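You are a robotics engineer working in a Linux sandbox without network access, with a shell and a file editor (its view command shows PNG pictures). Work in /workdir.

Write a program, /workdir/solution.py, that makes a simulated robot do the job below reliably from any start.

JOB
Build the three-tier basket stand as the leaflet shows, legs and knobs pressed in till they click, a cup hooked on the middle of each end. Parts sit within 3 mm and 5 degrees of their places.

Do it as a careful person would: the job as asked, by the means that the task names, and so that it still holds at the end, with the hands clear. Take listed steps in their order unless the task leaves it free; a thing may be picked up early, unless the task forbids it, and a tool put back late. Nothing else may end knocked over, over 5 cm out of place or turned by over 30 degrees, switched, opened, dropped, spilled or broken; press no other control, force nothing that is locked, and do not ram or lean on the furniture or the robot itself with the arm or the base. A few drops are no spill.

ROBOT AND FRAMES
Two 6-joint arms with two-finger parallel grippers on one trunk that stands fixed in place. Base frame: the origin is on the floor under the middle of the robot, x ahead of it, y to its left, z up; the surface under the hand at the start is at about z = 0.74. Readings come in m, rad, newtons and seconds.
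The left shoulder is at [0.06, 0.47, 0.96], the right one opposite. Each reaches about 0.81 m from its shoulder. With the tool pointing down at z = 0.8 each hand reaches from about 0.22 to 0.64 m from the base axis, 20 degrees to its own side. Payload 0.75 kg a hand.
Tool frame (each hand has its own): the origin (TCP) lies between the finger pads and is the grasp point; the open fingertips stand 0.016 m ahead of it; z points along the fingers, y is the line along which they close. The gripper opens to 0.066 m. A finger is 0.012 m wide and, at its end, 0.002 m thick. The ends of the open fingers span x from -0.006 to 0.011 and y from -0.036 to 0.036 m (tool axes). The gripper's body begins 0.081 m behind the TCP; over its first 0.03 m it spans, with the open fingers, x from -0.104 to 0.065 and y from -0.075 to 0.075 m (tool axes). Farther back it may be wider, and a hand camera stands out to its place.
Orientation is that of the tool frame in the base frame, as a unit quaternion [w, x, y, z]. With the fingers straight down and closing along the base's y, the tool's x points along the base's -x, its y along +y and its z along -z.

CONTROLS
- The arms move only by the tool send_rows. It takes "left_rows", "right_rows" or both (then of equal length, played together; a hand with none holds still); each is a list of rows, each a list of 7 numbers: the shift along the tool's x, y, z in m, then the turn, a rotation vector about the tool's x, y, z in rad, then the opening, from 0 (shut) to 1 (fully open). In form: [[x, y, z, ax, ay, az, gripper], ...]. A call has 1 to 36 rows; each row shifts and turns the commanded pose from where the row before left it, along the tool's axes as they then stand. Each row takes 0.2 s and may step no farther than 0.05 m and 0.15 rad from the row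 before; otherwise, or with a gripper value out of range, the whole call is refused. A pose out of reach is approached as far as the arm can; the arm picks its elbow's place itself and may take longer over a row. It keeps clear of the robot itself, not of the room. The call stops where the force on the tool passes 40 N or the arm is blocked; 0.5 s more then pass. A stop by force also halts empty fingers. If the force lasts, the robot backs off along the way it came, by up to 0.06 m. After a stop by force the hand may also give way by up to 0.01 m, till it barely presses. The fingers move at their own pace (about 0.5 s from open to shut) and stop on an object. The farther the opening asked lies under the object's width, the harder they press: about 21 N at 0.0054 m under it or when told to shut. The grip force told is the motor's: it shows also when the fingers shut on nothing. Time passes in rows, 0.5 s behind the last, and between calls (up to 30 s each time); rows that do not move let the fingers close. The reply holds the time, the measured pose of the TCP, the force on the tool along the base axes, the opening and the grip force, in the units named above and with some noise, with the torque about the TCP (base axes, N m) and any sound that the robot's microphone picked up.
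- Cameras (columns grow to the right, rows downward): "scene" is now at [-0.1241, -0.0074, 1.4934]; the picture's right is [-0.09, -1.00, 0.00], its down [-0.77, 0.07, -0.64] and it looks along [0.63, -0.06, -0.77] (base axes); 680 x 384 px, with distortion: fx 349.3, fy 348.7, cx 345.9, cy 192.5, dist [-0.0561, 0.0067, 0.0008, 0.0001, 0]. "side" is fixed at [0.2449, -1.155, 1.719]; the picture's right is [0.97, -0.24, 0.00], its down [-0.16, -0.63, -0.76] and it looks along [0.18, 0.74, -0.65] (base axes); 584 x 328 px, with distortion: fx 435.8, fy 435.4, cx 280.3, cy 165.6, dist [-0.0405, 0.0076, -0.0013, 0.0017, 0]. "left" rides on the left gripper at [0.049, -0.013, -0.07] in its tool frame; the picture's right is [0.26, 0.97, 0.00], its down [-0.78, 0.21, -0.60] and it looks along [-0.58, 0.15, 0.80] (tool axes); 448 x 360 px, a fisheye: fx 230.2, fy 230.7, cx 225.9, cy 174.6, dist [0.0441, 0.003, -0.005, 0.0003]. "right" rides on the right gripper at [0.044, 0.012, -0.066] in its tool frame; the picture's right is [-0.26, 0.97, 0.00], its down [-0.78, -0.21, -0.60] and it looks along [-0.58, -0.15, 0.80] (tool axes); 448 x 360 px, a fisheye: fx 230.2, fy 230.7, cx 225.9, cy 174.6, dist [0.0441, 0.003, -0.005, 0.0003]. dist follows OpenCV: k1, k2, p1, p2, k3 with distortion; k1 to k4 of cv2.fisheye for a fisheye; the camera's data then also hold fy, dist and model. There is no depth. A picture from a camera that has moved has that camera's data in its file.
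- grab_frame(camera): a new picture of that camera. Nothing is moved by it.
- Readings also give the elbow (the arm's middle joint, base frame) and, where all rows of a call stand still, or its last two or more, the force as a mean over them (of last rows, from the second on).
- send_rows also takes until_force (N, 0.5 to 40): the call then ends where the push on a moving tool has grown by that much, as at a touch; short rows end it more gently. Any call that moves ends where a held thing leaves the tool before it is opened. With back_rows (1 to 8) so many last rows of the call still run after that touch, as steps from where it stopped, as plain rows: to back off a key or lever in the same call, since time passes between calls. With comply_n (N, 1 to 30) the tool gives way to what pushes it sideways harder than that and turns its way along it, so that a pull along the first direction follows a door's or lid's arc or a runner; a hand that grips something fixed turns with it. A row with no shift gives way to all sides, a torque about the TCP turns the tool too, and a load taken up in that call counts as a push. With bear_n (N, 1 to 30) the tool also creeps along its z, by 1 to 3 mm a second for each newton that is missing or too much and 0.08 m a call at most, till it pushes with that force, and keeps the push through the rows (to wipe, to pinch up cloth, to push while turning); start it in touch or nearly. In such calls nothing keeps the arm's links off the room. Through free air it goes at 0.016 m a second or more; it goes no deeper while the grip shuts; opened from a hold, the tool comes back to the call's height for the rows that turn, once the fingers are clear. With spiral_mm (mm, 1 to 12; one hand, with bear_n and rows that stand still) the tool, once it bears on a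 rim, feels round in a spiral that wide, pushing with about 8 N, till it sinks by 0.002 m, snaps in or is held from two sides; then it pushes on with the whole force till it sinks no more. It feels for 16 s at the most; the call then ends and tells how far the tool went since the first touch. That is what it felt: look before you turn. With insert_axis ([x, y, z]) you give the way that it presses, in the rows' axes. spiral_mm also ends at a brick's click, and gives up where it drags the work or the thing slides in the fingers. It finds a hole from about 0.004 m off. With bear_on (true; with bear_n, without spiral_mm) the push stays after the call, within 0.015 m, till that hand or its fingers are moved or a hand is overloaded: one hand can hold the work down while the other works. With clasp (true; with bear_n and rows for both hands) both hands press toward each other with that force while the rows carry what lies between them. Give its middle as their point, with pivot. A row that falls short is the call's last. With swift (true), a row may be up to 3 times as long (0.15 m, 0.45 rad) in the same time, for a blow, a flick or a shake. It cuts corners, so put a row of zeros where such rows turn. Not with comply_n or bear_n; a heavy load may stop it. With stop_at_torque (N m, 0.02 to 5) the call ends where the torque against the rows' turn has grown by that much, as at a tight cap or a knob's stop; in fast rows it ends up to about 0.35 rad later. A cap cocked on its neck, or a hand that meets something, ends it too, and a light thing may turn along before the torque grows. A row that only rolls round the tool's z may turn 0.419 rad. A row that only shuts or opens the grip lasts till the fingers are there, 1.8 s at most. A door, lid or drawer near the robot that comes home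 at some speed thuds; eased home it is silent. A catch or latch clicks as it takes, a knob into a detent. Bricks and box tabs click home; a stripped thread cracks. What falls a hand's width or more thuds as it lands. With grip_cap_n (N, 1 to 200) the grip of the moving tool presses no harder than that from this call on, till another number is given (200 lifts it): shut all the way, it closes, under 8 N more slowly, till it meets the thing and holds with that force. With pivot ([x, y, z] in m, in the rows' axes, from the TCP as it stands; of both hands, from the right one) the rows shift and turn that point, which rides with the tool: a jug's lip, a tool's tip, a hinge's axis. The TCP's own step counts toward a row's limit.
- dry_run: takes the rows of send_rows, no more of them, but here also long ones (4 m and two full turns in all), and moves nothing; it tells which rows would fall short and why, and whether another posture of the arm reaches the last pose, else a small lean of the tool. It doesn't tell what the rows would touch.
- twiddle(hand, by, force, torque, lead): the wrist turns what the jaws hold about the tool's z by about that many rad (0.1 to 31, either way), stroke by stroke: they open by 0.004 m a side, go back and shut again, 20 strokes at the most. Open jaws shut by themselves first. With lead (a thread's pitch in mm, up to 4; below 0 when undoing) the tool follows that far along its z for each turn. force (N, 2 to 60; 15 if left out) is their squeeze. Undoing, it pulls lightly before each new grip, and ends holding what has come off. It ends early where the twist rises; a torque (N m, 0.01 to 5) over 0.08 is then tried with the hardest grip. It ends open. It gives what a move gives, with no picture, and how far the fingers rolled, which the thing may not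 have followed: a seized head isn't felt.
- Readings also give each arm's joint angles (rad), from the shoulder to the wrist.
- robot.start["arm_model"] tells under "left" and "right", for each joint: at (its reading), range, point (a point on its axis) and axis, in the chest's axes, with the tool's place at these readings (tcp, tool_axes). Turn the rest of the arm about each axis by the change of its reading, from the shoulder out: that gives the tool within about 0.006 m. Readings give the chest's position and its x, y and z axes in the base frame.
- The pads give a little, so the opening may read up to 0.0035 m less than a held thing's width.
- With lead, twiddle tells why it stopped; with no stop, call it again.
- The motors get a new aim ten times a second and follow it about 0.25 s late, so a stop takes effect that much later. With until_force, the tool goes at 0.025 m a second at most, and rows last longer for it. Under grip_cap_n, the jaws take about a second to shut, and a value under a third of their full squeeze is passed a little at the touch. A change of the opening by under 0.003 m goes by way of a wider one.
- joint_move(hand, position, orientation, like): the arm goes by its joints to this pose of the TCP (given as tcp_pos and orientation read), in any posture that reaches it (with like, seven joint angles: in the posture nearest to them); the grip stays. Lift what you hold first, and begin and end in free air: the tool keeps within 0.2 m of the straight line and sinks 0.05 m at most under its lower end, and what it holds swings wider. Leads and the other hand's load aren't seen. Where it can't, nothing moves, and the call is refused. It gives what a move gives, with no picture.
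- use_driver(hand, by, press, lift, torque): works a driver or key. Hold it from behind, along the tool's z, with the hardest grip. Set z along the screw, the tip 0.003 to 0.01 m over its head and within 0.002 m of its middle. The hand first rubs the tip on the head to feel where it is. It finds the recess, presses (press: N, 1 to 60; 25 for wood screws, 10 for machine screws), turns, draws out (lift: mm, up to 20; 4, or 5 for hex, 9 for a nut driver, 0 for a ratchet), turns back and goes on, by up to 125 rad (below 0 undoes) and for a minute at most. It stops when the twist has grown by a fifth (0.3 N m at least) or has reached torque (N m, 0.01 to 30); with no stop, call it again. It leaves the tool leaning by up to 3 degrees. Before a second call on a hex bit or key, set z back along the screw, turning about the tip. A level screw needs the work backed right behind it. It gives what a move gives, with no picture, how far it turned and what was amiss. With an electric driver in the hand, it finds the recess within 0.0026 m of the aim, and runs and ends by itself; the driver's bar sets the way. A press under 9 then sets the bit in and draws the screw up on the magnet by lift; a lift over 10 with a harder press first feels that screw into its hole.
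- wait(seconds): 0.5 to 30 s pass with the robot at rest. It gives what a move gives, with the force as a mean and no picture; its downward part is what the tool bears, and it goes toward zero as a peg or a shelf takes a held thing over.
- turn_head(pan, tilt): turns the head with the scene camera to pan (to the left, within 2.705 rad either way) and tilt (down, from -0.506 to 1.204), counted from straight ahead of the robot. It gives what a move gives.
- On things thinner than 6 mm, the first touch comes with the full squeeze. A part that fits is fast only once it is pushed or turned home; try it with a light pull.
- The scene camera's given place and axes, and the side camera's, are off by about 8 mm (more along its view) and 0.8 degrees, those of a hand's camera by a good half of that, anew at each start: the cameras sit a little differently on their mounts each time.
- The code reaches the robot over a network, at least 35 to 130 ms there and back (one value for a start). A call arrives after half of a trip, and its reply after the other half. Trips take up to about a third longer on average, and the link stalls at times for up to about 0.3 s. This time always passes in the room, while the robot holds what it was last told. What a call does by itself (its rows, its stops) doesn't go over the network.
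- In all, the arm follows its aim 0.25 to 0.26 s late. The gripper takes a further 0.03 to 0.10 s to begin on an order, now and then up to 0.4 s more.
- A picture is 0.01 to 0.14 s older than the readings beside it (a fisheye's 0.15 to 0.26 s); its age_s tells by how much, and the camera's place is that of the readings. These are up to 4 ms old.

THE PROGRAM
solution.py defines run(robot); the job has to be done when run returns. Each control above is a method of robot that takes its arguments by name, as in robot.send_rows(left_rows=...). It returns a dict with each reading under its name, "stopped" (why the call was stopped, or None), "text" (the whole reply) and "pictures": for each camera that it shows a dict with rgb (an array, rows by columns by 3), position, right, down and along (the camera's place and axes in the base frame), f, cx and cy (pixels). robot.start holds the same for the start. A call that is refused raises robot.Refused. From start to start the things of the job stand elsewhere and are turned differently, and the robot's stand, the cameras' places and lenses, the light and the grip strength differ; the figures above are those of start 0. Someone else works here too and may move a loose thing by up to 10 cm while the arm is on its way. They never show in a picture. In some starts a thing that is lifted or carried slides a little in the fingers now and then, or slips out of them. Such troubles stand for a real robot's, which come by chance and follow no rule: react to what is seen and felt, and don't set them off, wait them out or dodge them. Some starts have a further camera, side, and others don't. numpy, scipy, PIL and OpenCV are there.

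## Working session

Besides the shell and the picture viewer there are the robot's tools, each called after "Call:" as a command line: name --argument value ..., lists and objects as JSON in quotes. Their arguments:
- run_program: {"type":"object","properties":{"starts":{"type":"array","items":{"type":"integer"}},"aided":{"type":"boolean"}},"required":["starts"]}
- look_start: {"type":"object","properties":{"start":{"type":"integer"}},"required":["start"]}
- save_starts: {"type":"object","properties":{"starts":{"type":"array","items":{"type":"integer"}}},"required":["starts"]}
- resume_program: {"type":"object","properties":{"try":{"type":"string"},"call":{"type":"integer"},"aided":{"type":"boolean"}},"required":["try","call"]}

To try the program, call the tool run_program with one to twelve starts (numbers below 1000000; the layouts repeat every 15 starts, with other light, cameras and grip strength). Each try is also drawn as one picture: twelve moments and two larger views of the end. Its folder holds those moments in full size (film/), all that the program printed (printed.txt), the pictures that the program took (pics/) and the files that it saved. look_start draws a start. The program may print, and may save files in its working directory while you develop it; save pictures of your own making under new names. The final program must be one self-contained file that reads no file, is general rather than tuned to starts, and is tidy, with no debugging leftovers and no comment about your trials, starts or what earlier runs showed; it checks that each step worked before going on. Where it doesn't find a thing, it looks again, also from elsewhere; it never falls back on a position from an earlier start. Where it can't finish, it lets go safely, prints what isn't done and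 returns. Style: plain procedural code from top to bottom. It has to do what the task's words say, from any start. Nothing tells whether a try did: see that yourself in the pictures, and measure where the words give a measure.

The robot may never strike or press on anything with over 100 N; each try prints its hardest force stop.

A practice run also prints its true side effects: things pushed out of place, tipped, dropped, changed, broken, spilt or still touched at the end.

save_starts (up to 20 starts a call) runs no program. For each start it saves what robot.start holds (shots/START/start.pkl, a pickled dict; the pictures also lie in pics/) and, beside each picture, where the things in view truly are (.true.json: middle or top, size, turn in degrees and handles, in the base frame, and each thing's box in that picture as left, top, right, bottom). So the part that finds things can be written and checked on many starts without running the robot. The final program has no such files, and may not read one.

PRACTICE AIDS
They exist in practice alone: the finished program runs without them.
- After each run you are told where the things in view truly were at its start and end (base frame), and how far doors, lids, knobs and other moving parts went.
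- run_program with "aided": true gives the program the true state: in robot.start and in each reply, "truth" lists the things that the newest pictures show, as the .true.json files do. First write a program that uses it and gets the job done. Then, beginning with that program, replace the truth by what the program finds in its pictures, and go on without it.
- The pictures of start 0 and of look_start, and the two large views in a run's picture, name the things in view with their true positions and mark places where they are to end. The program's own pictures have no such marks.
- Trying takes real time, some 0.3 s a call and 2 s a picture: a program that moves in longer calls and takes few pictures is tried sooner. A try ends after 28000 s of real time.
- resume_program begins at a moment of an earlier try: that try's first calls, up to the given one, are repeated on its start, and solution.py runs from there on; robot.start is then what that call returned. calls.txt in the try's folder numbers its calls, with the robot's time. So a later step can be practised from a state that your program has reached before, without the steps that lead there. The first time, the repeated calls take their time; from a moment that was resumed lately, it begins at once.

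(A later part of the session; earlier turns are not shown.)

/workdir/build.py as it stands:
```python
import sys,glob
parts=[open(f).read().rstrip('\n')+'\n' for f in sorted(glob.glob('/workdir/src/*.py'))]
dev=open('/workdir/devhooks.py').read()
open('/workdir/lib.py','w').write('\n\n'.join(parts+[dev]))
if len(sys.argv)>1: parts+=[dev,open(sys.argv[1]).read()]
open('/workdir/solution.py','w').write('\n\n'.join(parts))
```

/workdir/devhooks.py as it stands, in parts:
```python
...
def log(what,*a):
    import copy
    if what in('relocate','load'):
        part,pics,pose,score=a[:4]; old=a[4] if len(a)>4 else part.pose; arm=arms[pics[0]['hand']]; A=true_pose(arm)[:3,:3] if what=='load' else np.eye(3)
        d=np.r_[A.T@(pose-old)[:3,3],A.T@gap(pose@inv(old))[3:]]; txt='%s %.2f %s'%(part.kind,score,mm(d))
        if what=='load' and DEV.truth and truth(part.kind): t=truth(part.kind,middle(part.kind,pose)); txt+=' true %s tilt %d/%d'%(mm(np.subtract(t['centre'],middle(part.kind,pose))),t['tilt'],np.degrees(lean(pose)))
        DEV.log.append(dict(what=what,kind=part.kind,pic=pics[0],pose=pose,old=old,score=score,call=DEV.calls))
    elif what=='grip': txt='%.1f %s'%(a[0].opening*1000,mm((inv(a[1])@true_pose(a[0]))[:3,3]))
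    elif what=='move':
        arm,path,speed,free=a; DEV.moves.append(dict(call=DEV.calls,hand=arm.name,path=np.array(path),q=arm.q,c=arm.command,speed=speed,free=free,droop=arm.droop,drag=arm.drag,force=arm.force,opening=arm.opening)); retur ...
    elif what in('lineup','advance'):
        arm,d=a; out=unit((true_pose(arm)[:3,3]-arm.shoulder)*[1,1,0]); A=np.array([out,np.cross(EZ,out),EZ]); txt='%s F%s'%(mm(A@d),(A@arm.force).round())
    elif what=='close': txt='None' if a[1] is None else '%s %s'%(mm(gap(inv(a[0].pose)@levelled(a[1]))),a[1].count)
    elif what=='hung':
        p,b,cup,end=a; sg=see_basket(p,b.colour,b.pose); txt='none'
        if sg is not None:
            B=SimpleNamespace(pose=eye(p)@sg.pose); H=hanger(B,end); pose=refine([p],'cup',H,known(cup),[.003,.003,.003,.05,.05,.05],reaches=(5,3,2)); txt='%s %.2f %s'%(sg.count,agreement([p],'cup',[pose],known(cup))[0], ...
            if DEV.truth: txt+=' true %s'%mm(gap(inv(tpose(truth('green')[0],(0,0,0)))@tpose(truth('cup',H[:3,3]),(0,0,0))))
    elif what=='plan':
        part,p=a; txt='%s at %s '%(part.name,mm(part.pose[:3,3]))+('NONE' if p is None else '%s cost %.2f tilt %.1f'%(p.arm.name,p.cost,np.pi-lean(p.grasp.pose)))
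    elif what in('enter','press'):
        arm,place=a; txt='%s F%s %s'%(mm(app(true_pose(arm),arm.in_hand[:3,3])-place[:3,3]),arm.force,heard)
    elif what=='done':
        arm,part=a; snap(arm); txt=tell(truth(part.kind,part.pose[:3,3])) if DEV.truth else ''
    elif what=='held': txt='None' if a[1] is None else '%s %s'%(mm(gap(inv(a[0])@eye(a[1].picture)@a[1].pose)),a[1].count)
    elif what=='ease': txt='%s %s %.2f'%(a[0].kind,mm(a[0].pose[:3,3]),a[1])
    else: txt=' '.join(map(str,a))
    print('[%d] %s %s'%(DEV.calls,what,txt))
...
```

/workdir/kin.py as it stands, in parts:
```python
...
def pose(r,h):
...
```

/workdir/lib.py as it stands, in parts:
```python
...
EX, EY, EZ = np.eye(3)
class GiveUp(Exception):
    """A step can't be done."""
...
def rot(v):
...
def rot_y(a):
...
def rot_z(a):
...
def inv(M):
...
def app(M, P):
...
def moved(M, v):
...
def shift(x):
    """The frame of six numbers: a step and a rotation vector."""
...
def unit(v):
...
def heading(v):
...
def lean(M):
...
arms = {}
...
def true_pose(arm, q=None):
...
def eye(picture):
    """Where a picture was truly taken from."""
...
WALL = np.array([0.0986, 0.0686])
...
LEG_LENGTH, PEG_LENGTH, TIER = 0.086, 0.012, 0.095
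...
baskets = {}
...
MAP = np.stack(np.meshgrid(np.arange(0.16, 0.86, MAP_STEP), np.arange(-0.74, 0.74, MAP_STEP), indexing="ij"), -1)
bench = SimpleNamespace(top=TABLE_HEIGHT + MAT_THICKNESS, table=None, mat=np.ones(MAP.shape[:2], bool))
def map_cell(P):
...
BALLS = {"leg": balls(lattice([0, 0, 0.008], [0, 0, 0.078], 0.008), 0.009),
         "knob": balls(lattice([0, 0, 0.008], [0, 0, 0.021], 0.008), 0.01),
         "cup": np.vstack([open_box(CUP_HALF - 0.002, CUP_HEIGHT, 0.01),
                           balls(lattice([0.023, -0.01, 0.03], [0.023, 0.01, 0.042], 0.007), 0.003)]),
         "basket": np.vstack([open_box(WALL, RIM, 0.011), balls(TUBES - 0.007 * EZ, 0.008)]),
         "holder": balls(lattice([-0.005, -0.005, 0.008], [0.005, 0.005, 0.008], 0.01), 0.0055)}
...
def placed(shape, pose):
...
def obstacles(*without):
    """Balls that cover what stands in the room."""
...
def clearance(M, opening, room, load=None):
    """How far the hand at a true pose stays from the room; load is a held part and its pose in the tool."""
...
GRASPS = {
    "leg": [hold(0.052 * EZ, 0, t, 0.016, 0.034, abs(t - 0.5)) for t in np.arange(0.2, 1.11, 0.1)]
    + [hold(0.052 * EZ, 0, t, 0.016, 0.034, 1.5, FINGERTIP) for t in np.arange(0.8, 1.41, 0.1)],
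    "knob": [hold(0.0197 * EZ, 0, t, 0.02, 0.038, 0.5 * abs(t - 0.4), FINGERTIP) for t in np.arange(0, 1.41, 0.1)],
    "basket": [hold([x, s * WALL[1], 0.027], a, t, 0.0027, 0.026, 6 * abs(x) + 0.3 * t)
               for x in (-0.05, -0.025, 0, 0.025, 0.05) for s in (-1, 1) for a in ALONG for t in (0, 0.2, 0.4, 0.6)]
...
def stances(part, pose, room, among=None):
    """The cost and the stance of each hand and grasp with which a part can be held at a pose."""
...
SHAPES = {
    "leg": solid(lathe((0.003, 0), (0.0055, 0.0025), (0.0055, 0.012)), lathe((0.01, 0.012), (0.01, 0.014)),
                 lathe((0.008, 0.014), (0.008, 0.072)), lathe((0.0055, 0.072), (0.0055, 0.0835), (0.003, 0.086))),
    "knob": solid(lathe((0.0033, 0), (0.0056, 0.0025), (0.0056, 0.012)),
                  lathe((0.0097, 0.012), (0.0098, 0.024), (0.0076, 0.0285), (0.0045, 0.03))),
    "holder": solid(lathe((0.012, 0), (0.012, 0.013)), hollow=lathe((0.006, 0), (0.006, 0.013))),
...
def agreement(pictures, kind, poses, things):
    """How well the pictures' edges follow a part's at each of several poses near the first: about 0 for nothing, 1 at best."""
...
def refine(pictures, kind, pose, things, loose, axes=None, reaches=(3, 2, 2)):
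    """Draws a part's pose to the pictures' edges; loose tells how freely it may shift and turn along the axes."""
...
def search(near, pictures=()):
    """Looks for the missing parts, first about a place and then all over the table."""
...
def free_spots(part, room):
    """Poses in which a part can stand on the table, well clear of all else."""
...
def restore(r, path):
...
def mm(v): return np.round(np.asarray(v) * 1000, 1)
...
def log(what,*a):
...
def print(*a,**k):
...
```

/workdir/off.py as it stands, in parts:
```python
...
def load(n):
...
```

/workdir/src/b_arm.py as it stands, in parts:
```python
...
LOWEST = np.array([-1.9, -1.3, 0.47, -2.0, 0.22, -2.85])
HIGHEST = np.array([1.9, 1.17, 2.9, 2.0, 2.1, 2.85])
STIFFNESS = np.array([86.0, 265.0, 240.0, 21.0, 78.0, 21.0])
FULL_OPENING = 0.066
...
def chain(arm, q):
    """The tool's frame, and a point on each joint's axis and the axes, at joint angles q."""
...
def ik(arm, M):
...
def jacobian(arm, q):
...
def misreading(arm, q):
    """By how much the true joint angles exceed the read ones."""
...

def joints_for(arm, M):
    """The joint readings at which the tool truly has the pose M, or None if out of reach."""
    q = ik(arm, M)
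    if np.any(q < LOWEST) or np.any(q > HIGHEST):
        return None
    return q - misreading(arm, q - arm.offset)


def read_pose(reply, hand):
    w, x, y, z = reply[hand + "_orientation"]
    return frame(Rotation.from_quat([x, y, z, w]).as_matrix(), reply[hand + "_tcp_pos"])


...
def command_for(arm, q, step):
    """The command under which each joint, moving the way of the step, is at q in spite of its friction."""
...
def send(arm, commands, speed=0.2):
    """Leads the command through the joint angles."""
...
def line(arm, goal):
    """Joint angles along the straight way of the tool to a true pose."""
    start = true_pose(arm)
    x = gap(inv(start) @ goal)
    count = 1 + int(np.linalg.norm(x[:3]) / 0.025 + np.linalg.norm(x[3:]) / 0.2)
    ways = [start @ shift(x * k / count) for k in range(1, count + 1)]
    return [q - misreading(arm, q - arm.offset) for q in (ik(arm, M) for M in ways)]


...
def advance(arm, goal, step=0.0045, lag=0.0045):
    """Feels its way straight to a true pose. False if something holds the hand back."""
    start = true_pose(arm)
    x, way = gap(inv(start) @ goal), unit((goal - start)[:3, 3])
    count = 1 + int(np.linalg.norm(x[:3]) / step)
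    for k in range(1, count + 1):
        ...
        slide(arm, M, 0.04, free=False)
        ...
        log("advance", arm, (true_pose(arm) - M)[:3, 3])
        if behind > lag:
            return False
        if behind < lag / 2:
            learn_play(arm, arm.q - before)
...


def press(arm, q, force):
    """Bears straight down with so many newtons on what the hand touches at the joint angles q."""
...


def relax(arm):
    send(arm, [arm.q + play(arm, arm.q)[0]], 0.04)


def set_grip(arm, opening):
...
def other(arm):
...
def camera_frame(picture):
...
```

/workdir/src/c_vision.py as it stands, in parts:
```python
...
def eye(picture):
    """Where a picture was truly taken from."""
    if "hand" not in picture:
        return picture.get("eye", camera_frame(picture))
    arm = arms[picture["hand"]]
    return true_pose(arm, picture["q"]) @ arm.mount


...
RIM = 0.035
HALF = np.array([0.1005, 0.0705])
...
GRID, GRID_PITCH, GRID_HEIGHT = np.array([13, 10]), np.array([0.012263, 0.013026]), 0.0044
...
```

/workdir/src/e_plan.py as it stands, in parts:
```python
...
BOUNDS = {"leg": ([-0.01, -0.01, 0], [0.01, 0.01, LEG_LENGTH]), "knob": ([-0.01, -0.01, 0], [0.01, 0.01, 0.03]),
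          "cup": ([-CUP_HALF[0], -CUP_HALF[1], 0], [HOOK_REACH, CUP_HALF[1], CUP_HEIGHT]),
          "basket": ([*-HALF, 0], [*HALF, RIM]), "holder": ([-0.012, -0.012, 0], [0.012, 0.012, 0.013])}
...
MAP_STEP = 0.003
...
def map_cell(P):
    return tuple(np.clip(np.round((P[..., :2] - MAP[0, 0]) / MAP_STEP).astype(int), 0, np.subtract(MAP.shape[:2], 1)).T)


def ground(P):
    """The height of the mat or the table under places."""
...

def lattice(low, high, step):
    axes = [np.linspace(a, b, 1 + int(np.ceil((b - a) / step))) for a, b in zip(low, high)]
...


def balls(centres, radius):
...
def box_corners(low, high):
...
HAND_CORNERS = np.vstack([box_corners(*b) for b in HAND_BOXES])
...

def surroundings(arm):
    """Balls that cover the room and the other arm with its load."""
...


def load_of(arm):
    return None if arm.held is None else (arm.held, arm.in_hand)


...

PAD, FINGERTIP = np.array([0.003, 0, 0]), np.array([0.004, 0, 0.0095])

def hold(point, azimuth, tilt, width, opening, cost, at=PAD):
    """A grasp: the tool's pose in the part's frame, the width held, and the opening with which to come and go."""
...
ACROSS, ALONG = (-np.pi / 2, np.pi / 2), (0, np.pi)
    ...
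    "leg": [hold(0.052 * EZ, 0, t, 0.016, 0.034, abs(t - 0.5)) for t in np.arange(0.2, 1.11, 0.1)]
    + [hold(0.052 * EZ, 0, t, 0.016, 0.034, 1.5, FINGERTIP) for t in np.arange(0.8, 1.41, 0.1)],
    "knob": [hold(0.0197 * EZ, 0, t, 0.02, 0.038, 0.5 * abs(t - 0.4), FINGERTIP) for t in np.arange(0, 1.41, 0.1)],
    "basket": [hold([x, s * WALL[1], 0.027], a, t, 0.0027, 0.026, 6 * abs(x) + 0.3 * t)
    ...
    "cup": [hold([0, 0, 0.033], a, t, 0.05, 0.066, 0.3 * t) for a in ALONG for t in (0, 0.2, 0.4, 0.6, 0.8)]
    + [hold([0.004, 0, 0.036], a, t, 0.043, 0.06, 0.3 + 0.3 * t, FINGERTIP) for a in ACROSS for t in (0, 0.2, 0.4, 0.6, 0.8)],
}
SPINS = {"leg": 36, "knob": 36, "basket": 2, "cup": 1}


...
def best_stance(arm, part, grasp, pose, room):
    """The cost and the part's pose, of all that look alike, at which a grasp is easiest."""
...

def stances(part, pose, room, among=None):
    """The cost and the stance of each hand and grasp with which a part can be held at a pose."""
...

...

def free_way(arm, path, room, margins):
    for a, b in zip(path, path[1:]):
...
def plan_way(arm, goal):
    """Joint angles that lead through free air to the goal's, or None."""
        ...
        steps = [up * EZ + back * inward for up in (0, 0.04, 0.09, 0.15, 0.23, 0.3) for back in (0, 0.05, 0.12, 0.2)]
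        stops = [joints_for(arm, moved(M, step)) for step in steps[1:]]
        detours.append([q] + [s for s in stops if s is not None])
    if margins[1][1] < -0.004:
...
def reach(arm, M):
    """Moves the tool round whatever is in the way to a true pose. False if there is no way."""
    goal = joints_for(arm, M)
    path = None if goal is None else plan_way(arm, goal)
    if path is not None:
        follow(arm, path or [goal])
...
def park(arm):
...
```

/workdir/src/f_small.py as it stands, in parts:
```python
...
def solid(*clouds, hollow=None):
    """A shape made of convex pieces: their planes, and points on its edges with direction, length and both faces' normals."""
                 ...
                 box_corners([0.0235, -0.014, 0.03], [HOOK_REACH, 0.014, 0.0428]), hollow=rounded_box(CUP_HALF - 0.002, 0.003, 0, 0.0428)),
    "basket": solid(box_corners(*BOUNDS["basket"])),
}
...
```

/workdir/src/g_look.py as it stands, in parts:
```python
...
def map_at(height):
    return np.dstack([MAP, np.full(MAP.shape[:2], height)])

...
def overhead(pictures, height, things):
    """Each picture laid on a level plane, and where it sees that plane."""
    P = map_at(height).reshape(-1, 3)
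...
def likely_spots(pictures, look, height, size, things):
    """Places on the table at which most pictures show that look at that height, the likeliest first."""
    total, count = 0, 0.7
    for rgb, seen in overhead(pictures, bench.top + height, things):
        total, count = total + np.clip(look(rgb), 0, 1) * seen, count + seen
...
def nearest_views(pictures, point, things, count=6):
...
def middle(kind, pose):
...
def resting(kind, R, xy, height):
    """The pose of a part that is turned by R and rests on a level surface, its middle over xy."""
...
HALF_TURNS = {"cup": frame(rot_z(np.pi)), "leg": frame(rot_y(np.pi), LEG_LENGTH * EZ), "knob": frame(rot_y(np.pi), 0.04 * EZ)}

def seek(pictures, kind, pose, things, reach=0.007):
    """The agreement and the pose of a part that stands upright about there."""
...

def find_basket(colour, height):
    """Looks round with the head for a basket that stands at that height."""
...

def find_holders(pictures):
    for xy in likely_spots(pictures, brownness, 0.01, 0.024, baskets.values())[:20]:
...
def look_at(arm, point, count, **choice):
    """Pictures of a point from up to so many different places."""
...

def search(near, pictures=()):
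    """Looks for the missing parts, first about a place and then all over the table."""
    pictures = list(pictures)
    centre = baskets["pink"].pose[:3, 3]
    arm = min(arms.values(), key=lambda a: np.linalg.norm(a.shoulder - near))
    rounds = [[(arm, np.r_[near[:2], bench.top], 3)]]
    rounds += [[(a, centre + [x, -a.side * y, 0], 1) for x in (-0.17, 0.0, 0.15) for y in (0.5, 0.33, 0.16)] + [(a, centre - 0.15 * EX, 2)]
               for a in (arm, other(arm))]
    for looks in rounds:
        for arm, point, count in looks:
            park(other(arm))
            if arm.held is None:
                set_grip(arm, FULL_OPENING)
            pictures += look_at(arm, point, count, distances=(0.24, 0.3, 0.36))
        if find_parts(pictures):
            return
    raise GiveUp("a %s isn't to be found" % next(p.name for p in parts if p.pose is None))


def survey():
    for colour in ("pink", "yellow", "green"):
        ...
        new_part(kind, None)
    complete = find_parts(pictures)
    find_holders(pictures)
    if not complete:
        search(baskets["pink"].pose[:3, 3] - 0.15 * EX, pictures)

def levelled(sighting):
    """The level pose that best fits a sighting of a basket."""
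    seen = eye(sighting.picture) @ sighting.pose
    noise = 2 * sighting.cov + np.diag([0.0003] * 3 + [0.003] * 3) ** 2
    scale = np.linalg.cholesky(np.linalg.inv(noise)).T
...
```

```bash
cd /workdir; cat > t9.py <<'E'
import pickle,numpy as np
from lib import *
import lib
restore(None,'runs/029_start3/ck_green.pkl')
for m in pickle.load(open('runs/029_start3/moves.pkl','rb')):
    if 539<=m['call']<=543:
        a=arms[m['hand']]; print(m['call'],m['hand'],[mm(true_pose(a,q)[:3,3]) for q in m['path']],m['opening'])
        k=[p for p in parts if p.kind=='knob'][0]
        print(min(clearance(true_pose(a,q),m['opening'],placed(BALLS['knob'],k.pose)) for x,y in zip(m['path'],m['path'][1:]) for q in np.linspace(x,y,50)))
E
python3 t9.py; python3 mont.py tmp/a.png 2 1.5 runs/029_start3/pics/567_left.png runs/029_start3/pics/571_left.png;  ls runs/029_start3/pics | grep -E '^(58|59).*png' | tr '\n' ' '
```

```text
540 right [array([ 450.4,  -57.9, 1005.5]), array([ 330., -450., 1050.])] 0.0259
0.23935740759105217
542 left [array([ 498.8,  110.4, 1097.2]), array([269.9,  91.5, 955.1]), array([269.9,  91.5, 805.1])] 0.0374
0.03359476248458045
582_left.png 587_left.png 592_left.png 595_left.png 597_left.png 599_left.png 
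```

```bash
cd /workdir; python3 build.py; cat > t9.py <<'E'
import pickle,numpy as np,time
from lib import *
import lib
restore(None,'runs/029_start9/ck_legs1.pkl')
y=baskets['yellow']; goal=moved(baskets['pink'].pose,TIER*EZ); room=obstacles(y)
print(mm(y.pose[:3,3]),mm(goal[:3,3]),np.degrees(heading(goal[:3,0])))
def show(S):
    for k,(c,P) in sorted(S.items(),key=lambda s:s[1][0])[:14]:
        g=GRASPS['basket'][k[1]]; print('  ',k,'%.2f'%c,mm(app(g.pose,g.at)),'az %.0f tilt %.1f'%(np.degrees(heading(-g.pose[:3,0])),np.pi-lean(g.pose)))
T=stances(y,y.pose,room); S=stances(y,goal,room); print(len(T),len(S)); show(T); print('set'); show(S)
sp=free_spots(y,room); print(len(sp),[mm(p[:2,3]) for p in sp[::8]])
img=np.zeros(MAP.shape[:2]+(3,),np.uint8); img[bench.table]=(60,120,180); img[bench.mat]=128
for b in room: i,j=map_cell(b[:3]); img[i,j]=255
for p in sp: i,j=map_cell(p[:3,3]); img[i,j]=(0,0,255)
cv2.imwrite('tmp/a.png',cv2.resize(img[::-1,::-1],None,fx=2,fy=2,interpolation=0))
E
python3 t9.py
```

```text
[475.3 209.4 747.7] [ 558.6 -166.5  843. ] 88.92861184000924
128 110
   ('left', 116) 0.03 [-98.6  20.   27. ] az 90 tilt 0.0
   ('left', 88) 0.03 [ 98.6 -20.   27. ] az -90 tilt 0.0
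   ('left', 100) 0.03 [-98.6   0.   27. ] az 90 tilt 0.0
   ('left', 104) 0.03 [98.6  0.  27. ] az -90 tilt 0.0
   ('left', 84) 0.03 [-98.6 -20.   27. ] az 90 tilt 0.0
   ('left', 120) 0.03 [98.6 20.  27. ] az -90 tilt 0.0
   ('left', 76) 0.03 [50.  68.6 27. ] az 180 tilt 0.0
   ('left', 0) 0.03 [-50.  -68.6  27. ] az -0 tilt 0.0
   ('left', 8) 0.07 [-50.   68.6  27. ] az -0 tilt 0.0
   ('left', 68) 0.07 [ 50.  -68.6  27. ] az 180 tilt 0.0
   ('left', 89) 0.08 [ 98.6 -20.   27. ] az -90 tilt 0.2
   ('left', 117) 0.08 [-98.6  20.   27. ] az 90 tilt 0.2
   ('left', 32) 0.08 [  0.  -68.6  27. ] az -0 tilt 0.0
   ('left', 44) 0.08 [ 0.  68.6 27. ] az 180 tilt 0.0
set
   ('right', 113) 0.02 [-98.6  20.   27. ] az -90 tilt 0.2
   ('right', 93) 0.02 [ 98.6 -20.   27. ] az 90 tilt 0.2
   ('right', 97) 0.02 [-98.6   0.   27. ] az -90 tilt 0.2
   ('right', 109) 0.02 [98.6  0.  27. ] az 90 tilt 0.2
   ('right', 112) 0.03 [-98.6  20.   27. ] az -90 tilt 0.0
   ('right', 92) 0.03 [ 98.6 -20.   27. ] az 90 tilt 0.0
   ('right', 81) 0.03 [-98.6 -20.   27. ] az -90 tilt 0.2
   ('right', 125) 0.03 [98.6 20.  27. ] az 90 tilt 0.2
   ('right', 68) 0.04 [ 50.  -68.6  27. ] az 180 tilt 0.0
   ('right', 8) 0.04 [-50.   68.6  27. ] az -0 tilt 0.0
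   ('right', 82) 0.04 [-98.6 -20.   27. ] az -90 tilt 0.4
   ('right', 126) 0.04 [98.6 20.  27. ] az 90 tilt 0.4
   ('right', 52) 0.04 [ 25.  -68.6  27. ] az 180 tilt 0.0
   ('right', 24) 0.04 [-25.   68.6  27. ] az -0 tilt 0.0
0 []
```

View /workdir/tmp/a.png

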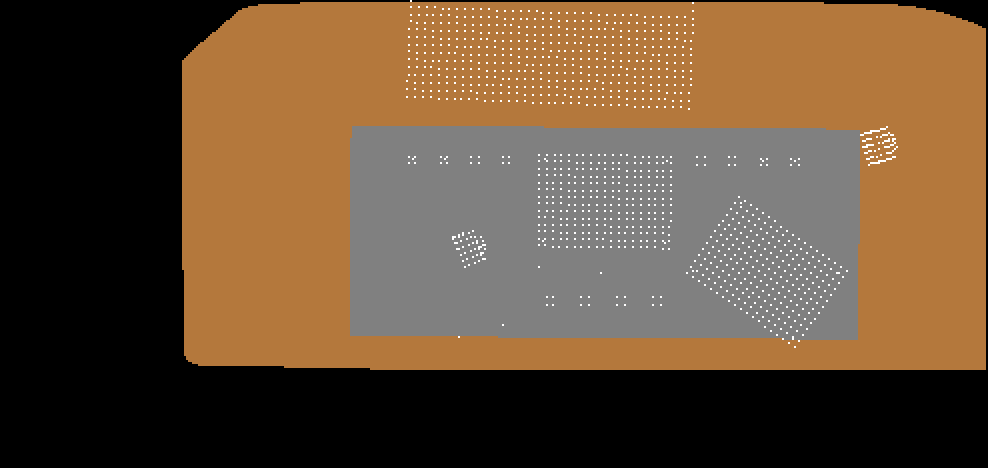

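```bash
cd /workdir; awk -F'[][]' '$2>=498 && $2<=535' runs/029_start3/dev.txt | cut -c1-150; awk -F'[][]' '$2>=283 && $2<=291' runs/029_start3/dev.txt | cut -c1-150; grep -h lineup runs/029_start*/dev.txt | python3 -c "
import sys,re,numpy as np
A=np.array([[float(x) for x in re.search(r'lineup \[(.*?)\]',l).group(1).split()] for l in sys.stdin]); print(len(A),A.mean(0),A.std(0),np.percentile(A[:,2],[1,5,50,95,99]))"
```

```text
[498] grip 2.1 [-1.6 -0.1  0.6]
[505] held [ 0.3  0.6 -0.5 -3.  -1.9 -4.5] [82, 2, 12]
[506] lineup [ 1.4 -0.4  4.1] F[ 7. -1.  1.]
[507] lineup [ 0.9 -0.9  0.9] F[ 3. -2.  1.]
[508] lineup [-0.3 -0.4 -1.7] F[-1. -1.  0.]
[509] advance [-0.3 -1.   3.2] F[-1. -0. -1.]
[510] advance [ 1.5 -1.4  6.3] F[ 3. -0.  0.]
[511] held [ 0.1  2.5 17.   7.2  1.3 -5.7] [89, 1, 11]
[523] held [-0.7 -0.   0.4 -0.4  0.5 -0.1] [84, 2, 13]
[524] lineup [1.  0.9 3.3] F[ 8. -0.  0.]
[525] lineup [1.3 1.  1.1] F[ 8. -0.  0.]
[526] lineup [-0.3  1.7 -2.2] F[ 5. -0.  1.]
[527] lineup [-1.1 -0.1 -1.3] F[-6.  1. -2.]
[528] lineup [-1.1  1.  -0.4] F[-3.  1. -2.]
[529] advance [ 0.6 -0.   0.1] F[ 4.  0. -0.]
[530] advance [ 0.3 -0.9  1.9] F[-1. -0.  0.]
[531] advance [-0.2 -0.8  1.1] F[ 3. -1.  1.]
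[532] advance [ 0.4 -0.9  1.7] F[ 1. -2.  2.]
[533] advance [ 0.7 -0.6  2.8] F[-5. -1.  9.]
[534] held [ 0.1  1.1  1.7  5.3 -2.7 -5.6] [90, 1, 6]
[283] held [ 0.5 -0.5 -1.6 -6.5 -3.4  0.1] [108, 0, 13]
[284] lineup [ 1.6 -0.7  2.4] F[ 2. -0.  1.]
[285] lineup [ 0.2  0.5 -0. ] F[ 7.  1. -0.]
[286] advance [ 0.2 -0.4  0.6] F[2. 0. 0.]
[287] advance [ 0.2 -0.6 -2. ] F[3. 1. 1.]
[288] advance [ 0.  -0.4  1.5] F[-5.  1.  0.]
[289] advance [ 0.7 -0.1  5.3] F[-3.  1.  5.]
[290] held [ 0.8  1.   8.9  3.  -3.2 -0.4] [109, 0, 14]
299 [ 0.0277592  -0.13277592  0.05050167] [0.96073341 1.179222   1.55071181] [-3.902 -2.31   0.     2.31   5.106]
```

```bash
cd /workdir; mkdir -p old/v029 && cp src/*.py old/v029/; python3 - <<'E'
import re
def sub(f,a,b):
    s=open(f).read(); assert s.count(a)==1,(f,a,s.count(a)); open(f,'w').write(s.replace(a,b))
def between(f,a,b,new):
    s=open(f).read(); i=s.index(a); j=s.index(b,i) if b else len(s); open(f,'w').write(s[:i]+new+s[j:])

f='src/b_arm.py'
between(f,'def joints_for','def read_pose','''def readings(arm, M):
    """The joint readings at which the tool truly has the pose M."""
    q = ik(arm, M)
    return q - misreading(arm, q - arm.offset)


def reachable(arm, M):
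    q = ik(arm, M)
    return np.all((q > LOWEST) & (q < HIGHEST))


''')
sub(f,'''    ways = [start @ shift(x * k / count) for k in range(1, count + 1)]
    return [q - misreading(arm, q - arm.offset) for q in (ik(arm, M) for M in ways)]''','''    return [readings(arm, start @ shift(x * k / count)) for k in range(1, count + 1)]''')
between(f,'def press(','def relax','''def pushing(arm, q, step, force):
    """The command under which the tool, coming to q by the step, pushes with a force."""
    return command_for(arm, q, step) + force @ jacobian(arm, q)[:3] / STIFFNESS


def press(arm, q, force):
    """Bears straight down with so many newtons on what the hand touches at the joint angles q."""
    sinking = np.linalg.lstsq(jacobian(arm, q), [0, 0, -0.002, 0, 0, 0], rcond=None)[0]
    send(arm, [pushing(arm, q, sinking, -force * EZ)], 0.03)


def stir(arm, M, radius, force):
    """Circles round a true pose while bearing down, so that a peg on a rim finds its hole."""
    inward = unit((arm.shoulder - M[:3, 3]) * [1, 1, 0])
    steps = [radius * rot_z(k * np.pi / 3) @ inward for k in range(7)] + [np.zeros(3)]
    path = [arm.q] + [readings(arm, moved(M, step)) for step in steps]
    send(arm, [pushing(arm, b, b - a, 200 * step - force * EZ) for a, b, step in zip(path, path[1:], steps)], 0.03)
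    log("stir", arm, (true_pose(arm) - M)[:3, 3])


def sink(arm, goal, force):
    """Lowers the hand to a true pose, circling with a light force where it sticks. False if it stays stuck."""
    for radius in (0.002, 0.003, 0.004):
        if advance(arm, goal, 0.0032, 0.0035) or "snap" in heard:
            return True
        stir(arm, moved(goal, (true_pose(arm) - goal)[2, 3] * EZ), radius, force)
    return advance(arm, goal, 0.0032, 0.0035) or "snap" in heard


''')
sub(f,'''        if behind > lag:
            return False
''','''        if behind > lag or "snap" in heard:
            return False
''')

f='src/c_vision.py'
sub(f,'''    if "hand" not in picture:
        return picture.get("eye", camera_frame(picture))
''','''    if "eye" in picture or "hand" not in picture:
        return picture.get("eye", camera_frame(picture))
''')

f='src/e_plan.py'
between(f,'def surroundings','def load_of','''def arm_balls(arm, M):
    """Balls that cover an arm whose tool has the true pose M."""
    points = chain(arm, ik(arm, M))[1]
    return np.vstack([balls(np.linspace(points[2], points[3], 7), 0.05), balls(np.linspace(points[3], M[:3, 3], 6), 0.05),
                      balls(app(M, HAND_CORNERS[:8] * [0.7, 0.7, 1]), 0.04)])


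def surroundings(arm):
    """Balls that cover the room and the other arm with its load."""
    partner, M = other(arm), true_pose(other(arm))
    load = [] if partner.held is None else [placed(BALLS[partner.held.kind], M @ partner.in_hand)]
    return np.vstack([obstacles(), arm_balls(partner, M)] + load)


''')
between(f,'def stances(','def free_way','''def holds(part):
    """Each hand with each grasp of a part."""
    return [SimpleNamespace(arm=arm, grasp=grasp, cost=grasp.cost, stance=None) for arm in arms.values() for grasp in GRASPS[part.kind]]


def present_hold(arm):
    return SimpleNamespace(arm=arm, grasp=SimpleNamespace(pose=inv(arm.in_hand), opening=arm.grasp.opening), cost=0, stance=None)


def serving(choices, part, pose, room):
    """Those of some holds that serve at a pose of the part too, the easiest first. Each keeps its first stance."""
    found = []
    for c in choices:
        cost, stance = best_stance(c.arm, part, c.grasp, pose, room)
        if stance is not None:
            found.append(SimpleNamespace(arm=c.arm, grasp=c.grasp, cost=c.cost + cost, stance=stance if c.stance is None else c.stance))
    return sorted(found, key=lambda c: c.cost)


''')
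sub(f,'''        stops = [joints_for(arm, moved(M, step)) for step in steps[1:]]
        detours.append([q] + [s for s in stops if s is not None])''','''        detours.append([q] + [readings(arm, moved(M, step)) for step in steps[1:] if reachable(arm, moved(M, step))])''')
sub(f,'''    goal = joints_for(arm, M)
    path = None if goal is None else plan_way(arm, goal)
''','''    goal = readings(arm, M)
    path = plan_way(arm, goal) if reachable(arm, M) else None
''')
sub(f,'''PAD, FINGERTIP = np.array([0.003, 0, 0]), np.array([0.004, 0, 0.0095])''','''PAD, FINGERTIP, NAIL = np.array([0.003, 0, 0]), np.array([0.004, 0, 0.0095]), np.array([0.004, 0, 0.011])''')
sub(f,'''[hold(0.052 * EZ, 0, t, 0.016, 0.034, 1.5, FINGERTIP) for t in np.arange(0.8, 1.41, 0.1)]''','''[hold(0.052 * EZ, 0, t, 0.016, 0.03, 1.5, NAIL) for t in np.arange(0.8, 1.61, 0.1)]''')
sub(f,'''0.5 * abs(t - 0.4), FINGERTIP) for t in np.arange(0, 1.41, 0.1)]''','''0.5 * abs(t - 0.4), FINGERTIP) for t in np.r_[0:1.61:0.1, 2.2, 2.4]]''')
sub(f,'''for a in ACROSS for t in (0, 0.2, 0.4, 0.6, 0.8)],
}''','''for a in ACROSS for t in (0, 0.2, 0.4, 0.6, 0.8)]
    + [hold([0, 0, 0.025], a, t, width, 0.066, 2, FINGERTIP) for azimuths, width in ((ALONG, 0.05), (ACROSS, 0.036))
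       for a in azimuths for t in (1.0, 1.3, 1.6, 2.0, 2.4)],
}''')

f='src/f_small.py'
sub(f,'''    "basket": solid(box_corners(*BOUNDS["basket"])),''','''    "basket": solid(box_corners([*-HALF, 0], [*HALF, GRID_HEIGHT]),
                    *[box_corners([*(s * corner * HALF), 0], [*(s * HALF - 0.003 * s * (corner > 0)), RIM])
                      for s in (-1, 1) for corner in (np.array([1, -1]), np.array([-1, 1]))]),''')
E
grep -n "joints_for\|stances(\|cheapest(" src/*.py
```

```text
src/h_job.py:115:        first = cheapest(part, takings, stances(part, pose, room, takings))
src/h_job.py:116:        second = first and cheapest(part, stances(part, pose, later, settings), settings)
src/h_job.py:138:        takings, settings = stances(part, part.pose, room), stances(part, goal, room)
src/h_job.py:141:        plan = cheapest(part, takings, settings)
src/h_job.py:300:        ease = min((cost for cost, _ in stances(part, part.pose, later).values()), default=np.inf)
src/h_job.py:304:            settings = stances(part, min(places, key=lambda place: apart(place, part.pose)), later)
src/h_job.py:306:            plan, spot = plan_relay(part, stances(part, part.pose, room), settings, room, later)
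```

```bash
cd /workdir; cat > edit.py <<'E'
def sub(f,a,b):
    s=open(f).read(); assert s.count(a)==1,(f,a,s.count(a)); open(f,'w').write(s.replace(a,b))
def between(f,a,b,new):
    s=open(f).read(); i=s.index(a); j=s.index(b,i) if b else len(s); open(f,'w').write(s[:i]+new+s[j:])
E
python3 - <<'E'
from edit import *
sub('src/b_arm.py','''if behind > lag or "snap" in heard:''','''if behind > lag:''')
f='src/e_plan.py'
sub(f,'''    return tuple(np.clip(np.round((P[..., :2] - MAP[0, 0]) / MAP_STEP).astype(int), 0, np.subtract(MAP.shape[:2], 1)).T)
''','''    cell = np.clip(np.round((P[..., :2] - MAP[0, 0]) / MAP_STEP).astype(int), 0, np.subtract(MAP.shape[:2], 1))
    return cell[..., 0], cell[..., 1]
''')
sub(f,'''def lattice(''','''def floor_under(P):
    """The height of what lies open from above at places: the table, the mat or a basket's floor."""
    height = ground(P)
    for M in (b.pose for b in baskets.values() if b.pose is not None):
        inside = (np.abs((P[..., :2] - M[:2, 3]) @ M[:2, :2]) < WALL).all(-1)
        height = np.where(inside, np.maximum(height, M[2, 3] + GRID_HEIGHT), height)
    return height


def lattice(''')
f='src/g_look.py'
sub(f,'''    return np.dstack([MAP, np.full(MAP.shape[:2], height)])''','''    return np.dstack([MAP, height + np.zeros(MAP.shape[:2])])''')
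sub(f,'''"""Each picture laid on a level plane, and where it sees that plane."""''','''"""Each picture laid on the map at a height, and where it sees the map."""''')
sub(f,'''    for rgb, seen in overhead(pictures, bench.top + height, things):''','''    for rgb, seen in overhead(pictures, np.maximum(floor_under(MAP), bench.top) + height, things):''')
sub(f,'''"""Places on the table at which most pictures show that look at that height, the likeliest first."""''','''"""Places at which most pictures show that look so high above the floor, the likeliest first."""''')
between(f,'def seek(','def find_basket','''def best_shift(pictures, kind, pose, things, steps):
    """The agreement and the pose of a part at the best of some steps from a pose."""
    poses = [pose] + [moved(pose, step) for step in steps]
    merits = agreement(pictures, kind, poses, things)
    return merits.max(), poses[merits.argmax()]


def level_steps(reach, step):
    return lattice([-reach, -reach, 0], [reach, reach, 0], step)


def seek(pictures, kind, pose, things):
    """The agreement and the pose of a part that stands upright about there."""
    pose = best_shift(pictures, kind, pose, things, level_steps(0.007, 0.0015))[1]
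    pose = refine(pictures, kind, pose, things, [0.003] * 3 + [1e-5] * 3)
    return agreement(pictures, kind, [pose], things)[0], pose


def seek_turned(pictures, kind, poses, things):
    """The agreement and the pose of a part, from the rough poses that it may have."""
    reaches = (9, 6, 4) if kind == "cup" else (4, 3)
    tried = [refine(pictures[:3], kind, pose, things, [0.012, 0.012, 0.005, 0.1, 0.1, 0.3], reaches=reaches) for pose in poses]
    best = sorted(tried, key=lambda pose: -agreement(pictures[:3], kind, [pose], things)[0])[:2]
    best += [pose @ HALF_TURNS[kind] for pose in best]
    best = [refine(pictures, kind, pose, things, [0.006] * 3 + [0.1] * 3, reaches=(5, 3, 3, 2)) for pose in best]
    return max(((agreement(pictures, kind, [pose], things)[0], pose) for pose in best), key=lambda found: found[0])


''')
between(f,'LYING = ','def find_holders','''FALLEN = {"leg": [rot_y(1.605), rot_y(1.15), rot_y(2.0)], "knob": [rot_y(np.pi / 2), rot_y(np.pi)],
          "cup": [rot_y(-np.pi / 2), rot(EX * np.pi / 2), rot(-EX * np.pi / 2), rot_y(1.31), rot_y(3.21)]}
SURE = 0.42


def known(*without):
    left_out = list(without) + [arm.held for arm in arms.values()]
    return [p for p in parts if p.pose is not None and not any(p is x for x in left_out)]


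def floors_near(xy, reach):
    return np.unique(floor_under(xy + level_steps(reach, reach)[:, :2]))


def possible(kind, pose):
    """Whether a part at that pose would rest on something, and not lie in another."""
    P = app(pose, SHAPES[kind].samples[:, 0])
    lowest = P[P[:, 2].argmin()]
    own, room = placed(BALLS[kind], pose), np.vstack([placed(BALLS[p.kind], p.pose) for p in known() if p.kind != "holder"])
    depth = own[:, None, 3] + room[:, 3] - np.linalg.norm(own[:, None, :3] - room[:, :3], axis=2)
    return np.abs(lowest[2] - floors_near(lowest[:2], 0.02)).min() < 0.0055 and depth.max() < (0.003 if kind == "cup" else 0.007)


def standing_at(pictures, kind, xy):
    """Agreements and poses of a part that may stand about there."""
    things, height = known(), floor_under(xy)
    pictures = nearest_views(pictures, middle(kind, resting(kind, np.eye(3), xy, height)), things)
    if kind == "cup":
        return [seek_turned(pictures, kind, [resting(kind, rot_z(a), xy, height) for a in np.arange(10) * np.pi / 5], things)]
    return [seek(pictures, kind, resting(kind, np.eye(3), xy, h), things) for h in floors_near(xy, 0.02)]


def fallen_at(pictures, kind, xy):
    """Agreements and poses of a part that may have fallen over about there."""
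    things, height = known(), floor_under(xy)
    pictures = nearest_views(pictures, np.r_[xy, height + 0.015], things)
    count, along = {"leg": (48, 0.032), "knob": (12, 0.008), "cup": (8, 0)}[kind]
    poses = [resting(kind, rot_z(a) @ R, xy, height) for R in FALLEN[kind] for a in np.arange(count) * 2 * np.pi / count]
    if kind != "cup":
        steps = lattice([-along, -0.008, 0], [along, 0.008, 0], 0.002)
        found = [best_shift(pictures[:3], kind, pose, things, steps @ rot_z(heading(pose[:3, 2])).T) for pose in poses]
        poses = [pose for _, pose in sorted(found, key=lambda f: -f[0])[:4]]
    return [seek_turned(pictures, kind, poses, things)]


LOOKS = {"leg": (whiteness, 0.083, 0.012, 24), "cup": (blueness, 0.02, 0.045, 4), "knob": (whiteness, 0.024, 0.018, 14)}


def find_parts(pictures, fallen):
    """Seeks the parts whose places aren't known, if so told also as fallen over. True if none is missing."""
    for kind, (look, height, size, count) in LOOKS.items():
        missing = [p for p in parts if p.kind == kind and p.pose is None]
        if missing:
            screens = [p for p in known() if p.kind in ("basket", "cup")]
            found = [f for xy in likely_spots(pictures, look, height, size, screens)[:count] for f in standing_at(pictures, kind, xy)]
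            if fallen:
                others = [p for p in known() if p.kind != "holder"]
                spots = likely_spots(pictures, look, min(height, 0.012), max(size, 0.018), others)
                found += [f for xy in spots[:count // 3 + 1] for f in fallen_at(pictures, kind, xy)]
            log("found", kind, found)
            for score, pose in sorted(found, key=lambda f: -f[0]):
                if missing and score > SURE and possible(kind, pose):
                    missing.pop().pose = pose
    return all(p.pose is not None for p in parts)


''')
between(f,'def search(','def survey','''def search(near, pictures=()):
    """Looks for the missing parts, first about a place and then all over the table."""
    pictures = list(pictures)
    centre = baskets["pink"].pose[:2, 3]
    arm = min(arms.values(), key=lambda a: np.linalg.norm(a.shoulder[:2] - near))
    rounds = [[(arm, near, 4)]]
    rounds += [[(a, centre + [x, -a.side * y], 1) for x in (-0.17, 0.0, 0.15) for y in (0.5, 0.33, 0.16)]
               + [(a, centre, 2), (a, centre - [0.15, 0], 2)] for a in (arm, other(arm))]
    for looks in rounds:
        for arm, xy, count in looks:
            park(other(arm))
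            if arm.held is None:
                set_grip(arm, FULL_OPENING)
            pictures += look_at(arm, np.r_[xy, floor_under(xy)], count, distances=(0.24, 0.3, 0.36))
        if pictures and find_parts(pictures, True):
            return
    raise GiveUp("a %s isn't to be found" % next(p.name for p in parts if p.pose is None))


''')
sub(f,'complete = find_parts(pictures)','complete = find_parts(pictures, False)')
sub(f,'''search(baskets["pink"].pose[:3, 3] - 0.15 * EX, pictures)''','''search(baskets["pink"].pose[:2, 3] - [0.15, 0], pictures)''')
sub(f,'''    """The level pose that best fits a sighting of a basket."""
    seen = eye(sighting.picture) @ sighting.pose
''','''    """The pose of a sighted basket; the level one that fits best, unless it plainly leans."""
    seen = eye(sighting.picture) @ sighting.pose
    if lean(seen) > 0.03:
        return seen
''')
sub('devhooks.py',"    elif what in('lineup','advance'):","    elif what=='found': txt=a[0]+' '+' '.join('%.2f%s%s/%d'%(s,'' if possible(a[0],M) else 'x',mm(M[:3,3]).round(),np.degrees(lean(M))) for s,M in sorted(a[1],key=lambda f:-f[0])[:(10 if len([p for p in parts if p.pose is None])>2 else 4)])\n    elif what in('lineup','advance','stir'):")
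E
cat off.py
```

```text
import lib,pickle,glob,json
from lib import *
del print
def folder(n): return sorted(glob.glob(f'/workdir/runs/02[234]_start{n}'))[0]
def load(n):
    f=folder(n); restore(None,f+'/ck_cal.pkl'); return pickle.load(open(f+'/pics.pkl','rb'))
def alltruth(pics):
    T={}
    for p in pics:
        for t in p['truth'] or []: T[(t['name'],tuple(t['centre']))]=t
    return list(T.values())
def grid(name,ims,cols):
    H=max(i.shape[0] for i in ims);W=max(i.shape[1] for i in ims)
    ims=[np.pad(i,((0,H-i.shape[0]),(0,W-i.shape[1]),(0,0))) for i in ims]
    while len(ims)%cols: ims.append(ims[0]*0)
    cv2.imwrite(name,np.vstack([np.hstack(ims[i:i+cols]) for i in range(0,len(ims),cols)])[...,::-1])
def best_views(pics,kind,pose,things,count=6):
    c=app(pose,np.mean(BOUNDS[kind],0))
    return sorted([p for p in pics if in_sight(p,c[None],things)[0]],key=lambda p:np.linalg.norm(eye(p)[:3,3]-c))[:count]
def aligned_truth(pics):
    T=alltruth(pics); a=np.array([b.pose[:2,3] for c,b in baskets.items() if c!='pink']); b=np.array([[t for t in T if c in t['name']][0]['centre'][:2] for c in baskets if c!='pink'])
    W=frame(rot_z(heading(a[1]-a[0])-heading(b[1]-b[0]))); W[:2,3]=a.mean(0)-app(W,np.r_[b.mean(0),0])[:2]; W[2,3]=baskets['pink'].pose[2,3]-0.749
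    out=[]
    for t in T:
        k=[k for k in SHAPES if k in t['name']]
        if k: out.append((k[0],app(W,t['centre']),t))
    return out
```

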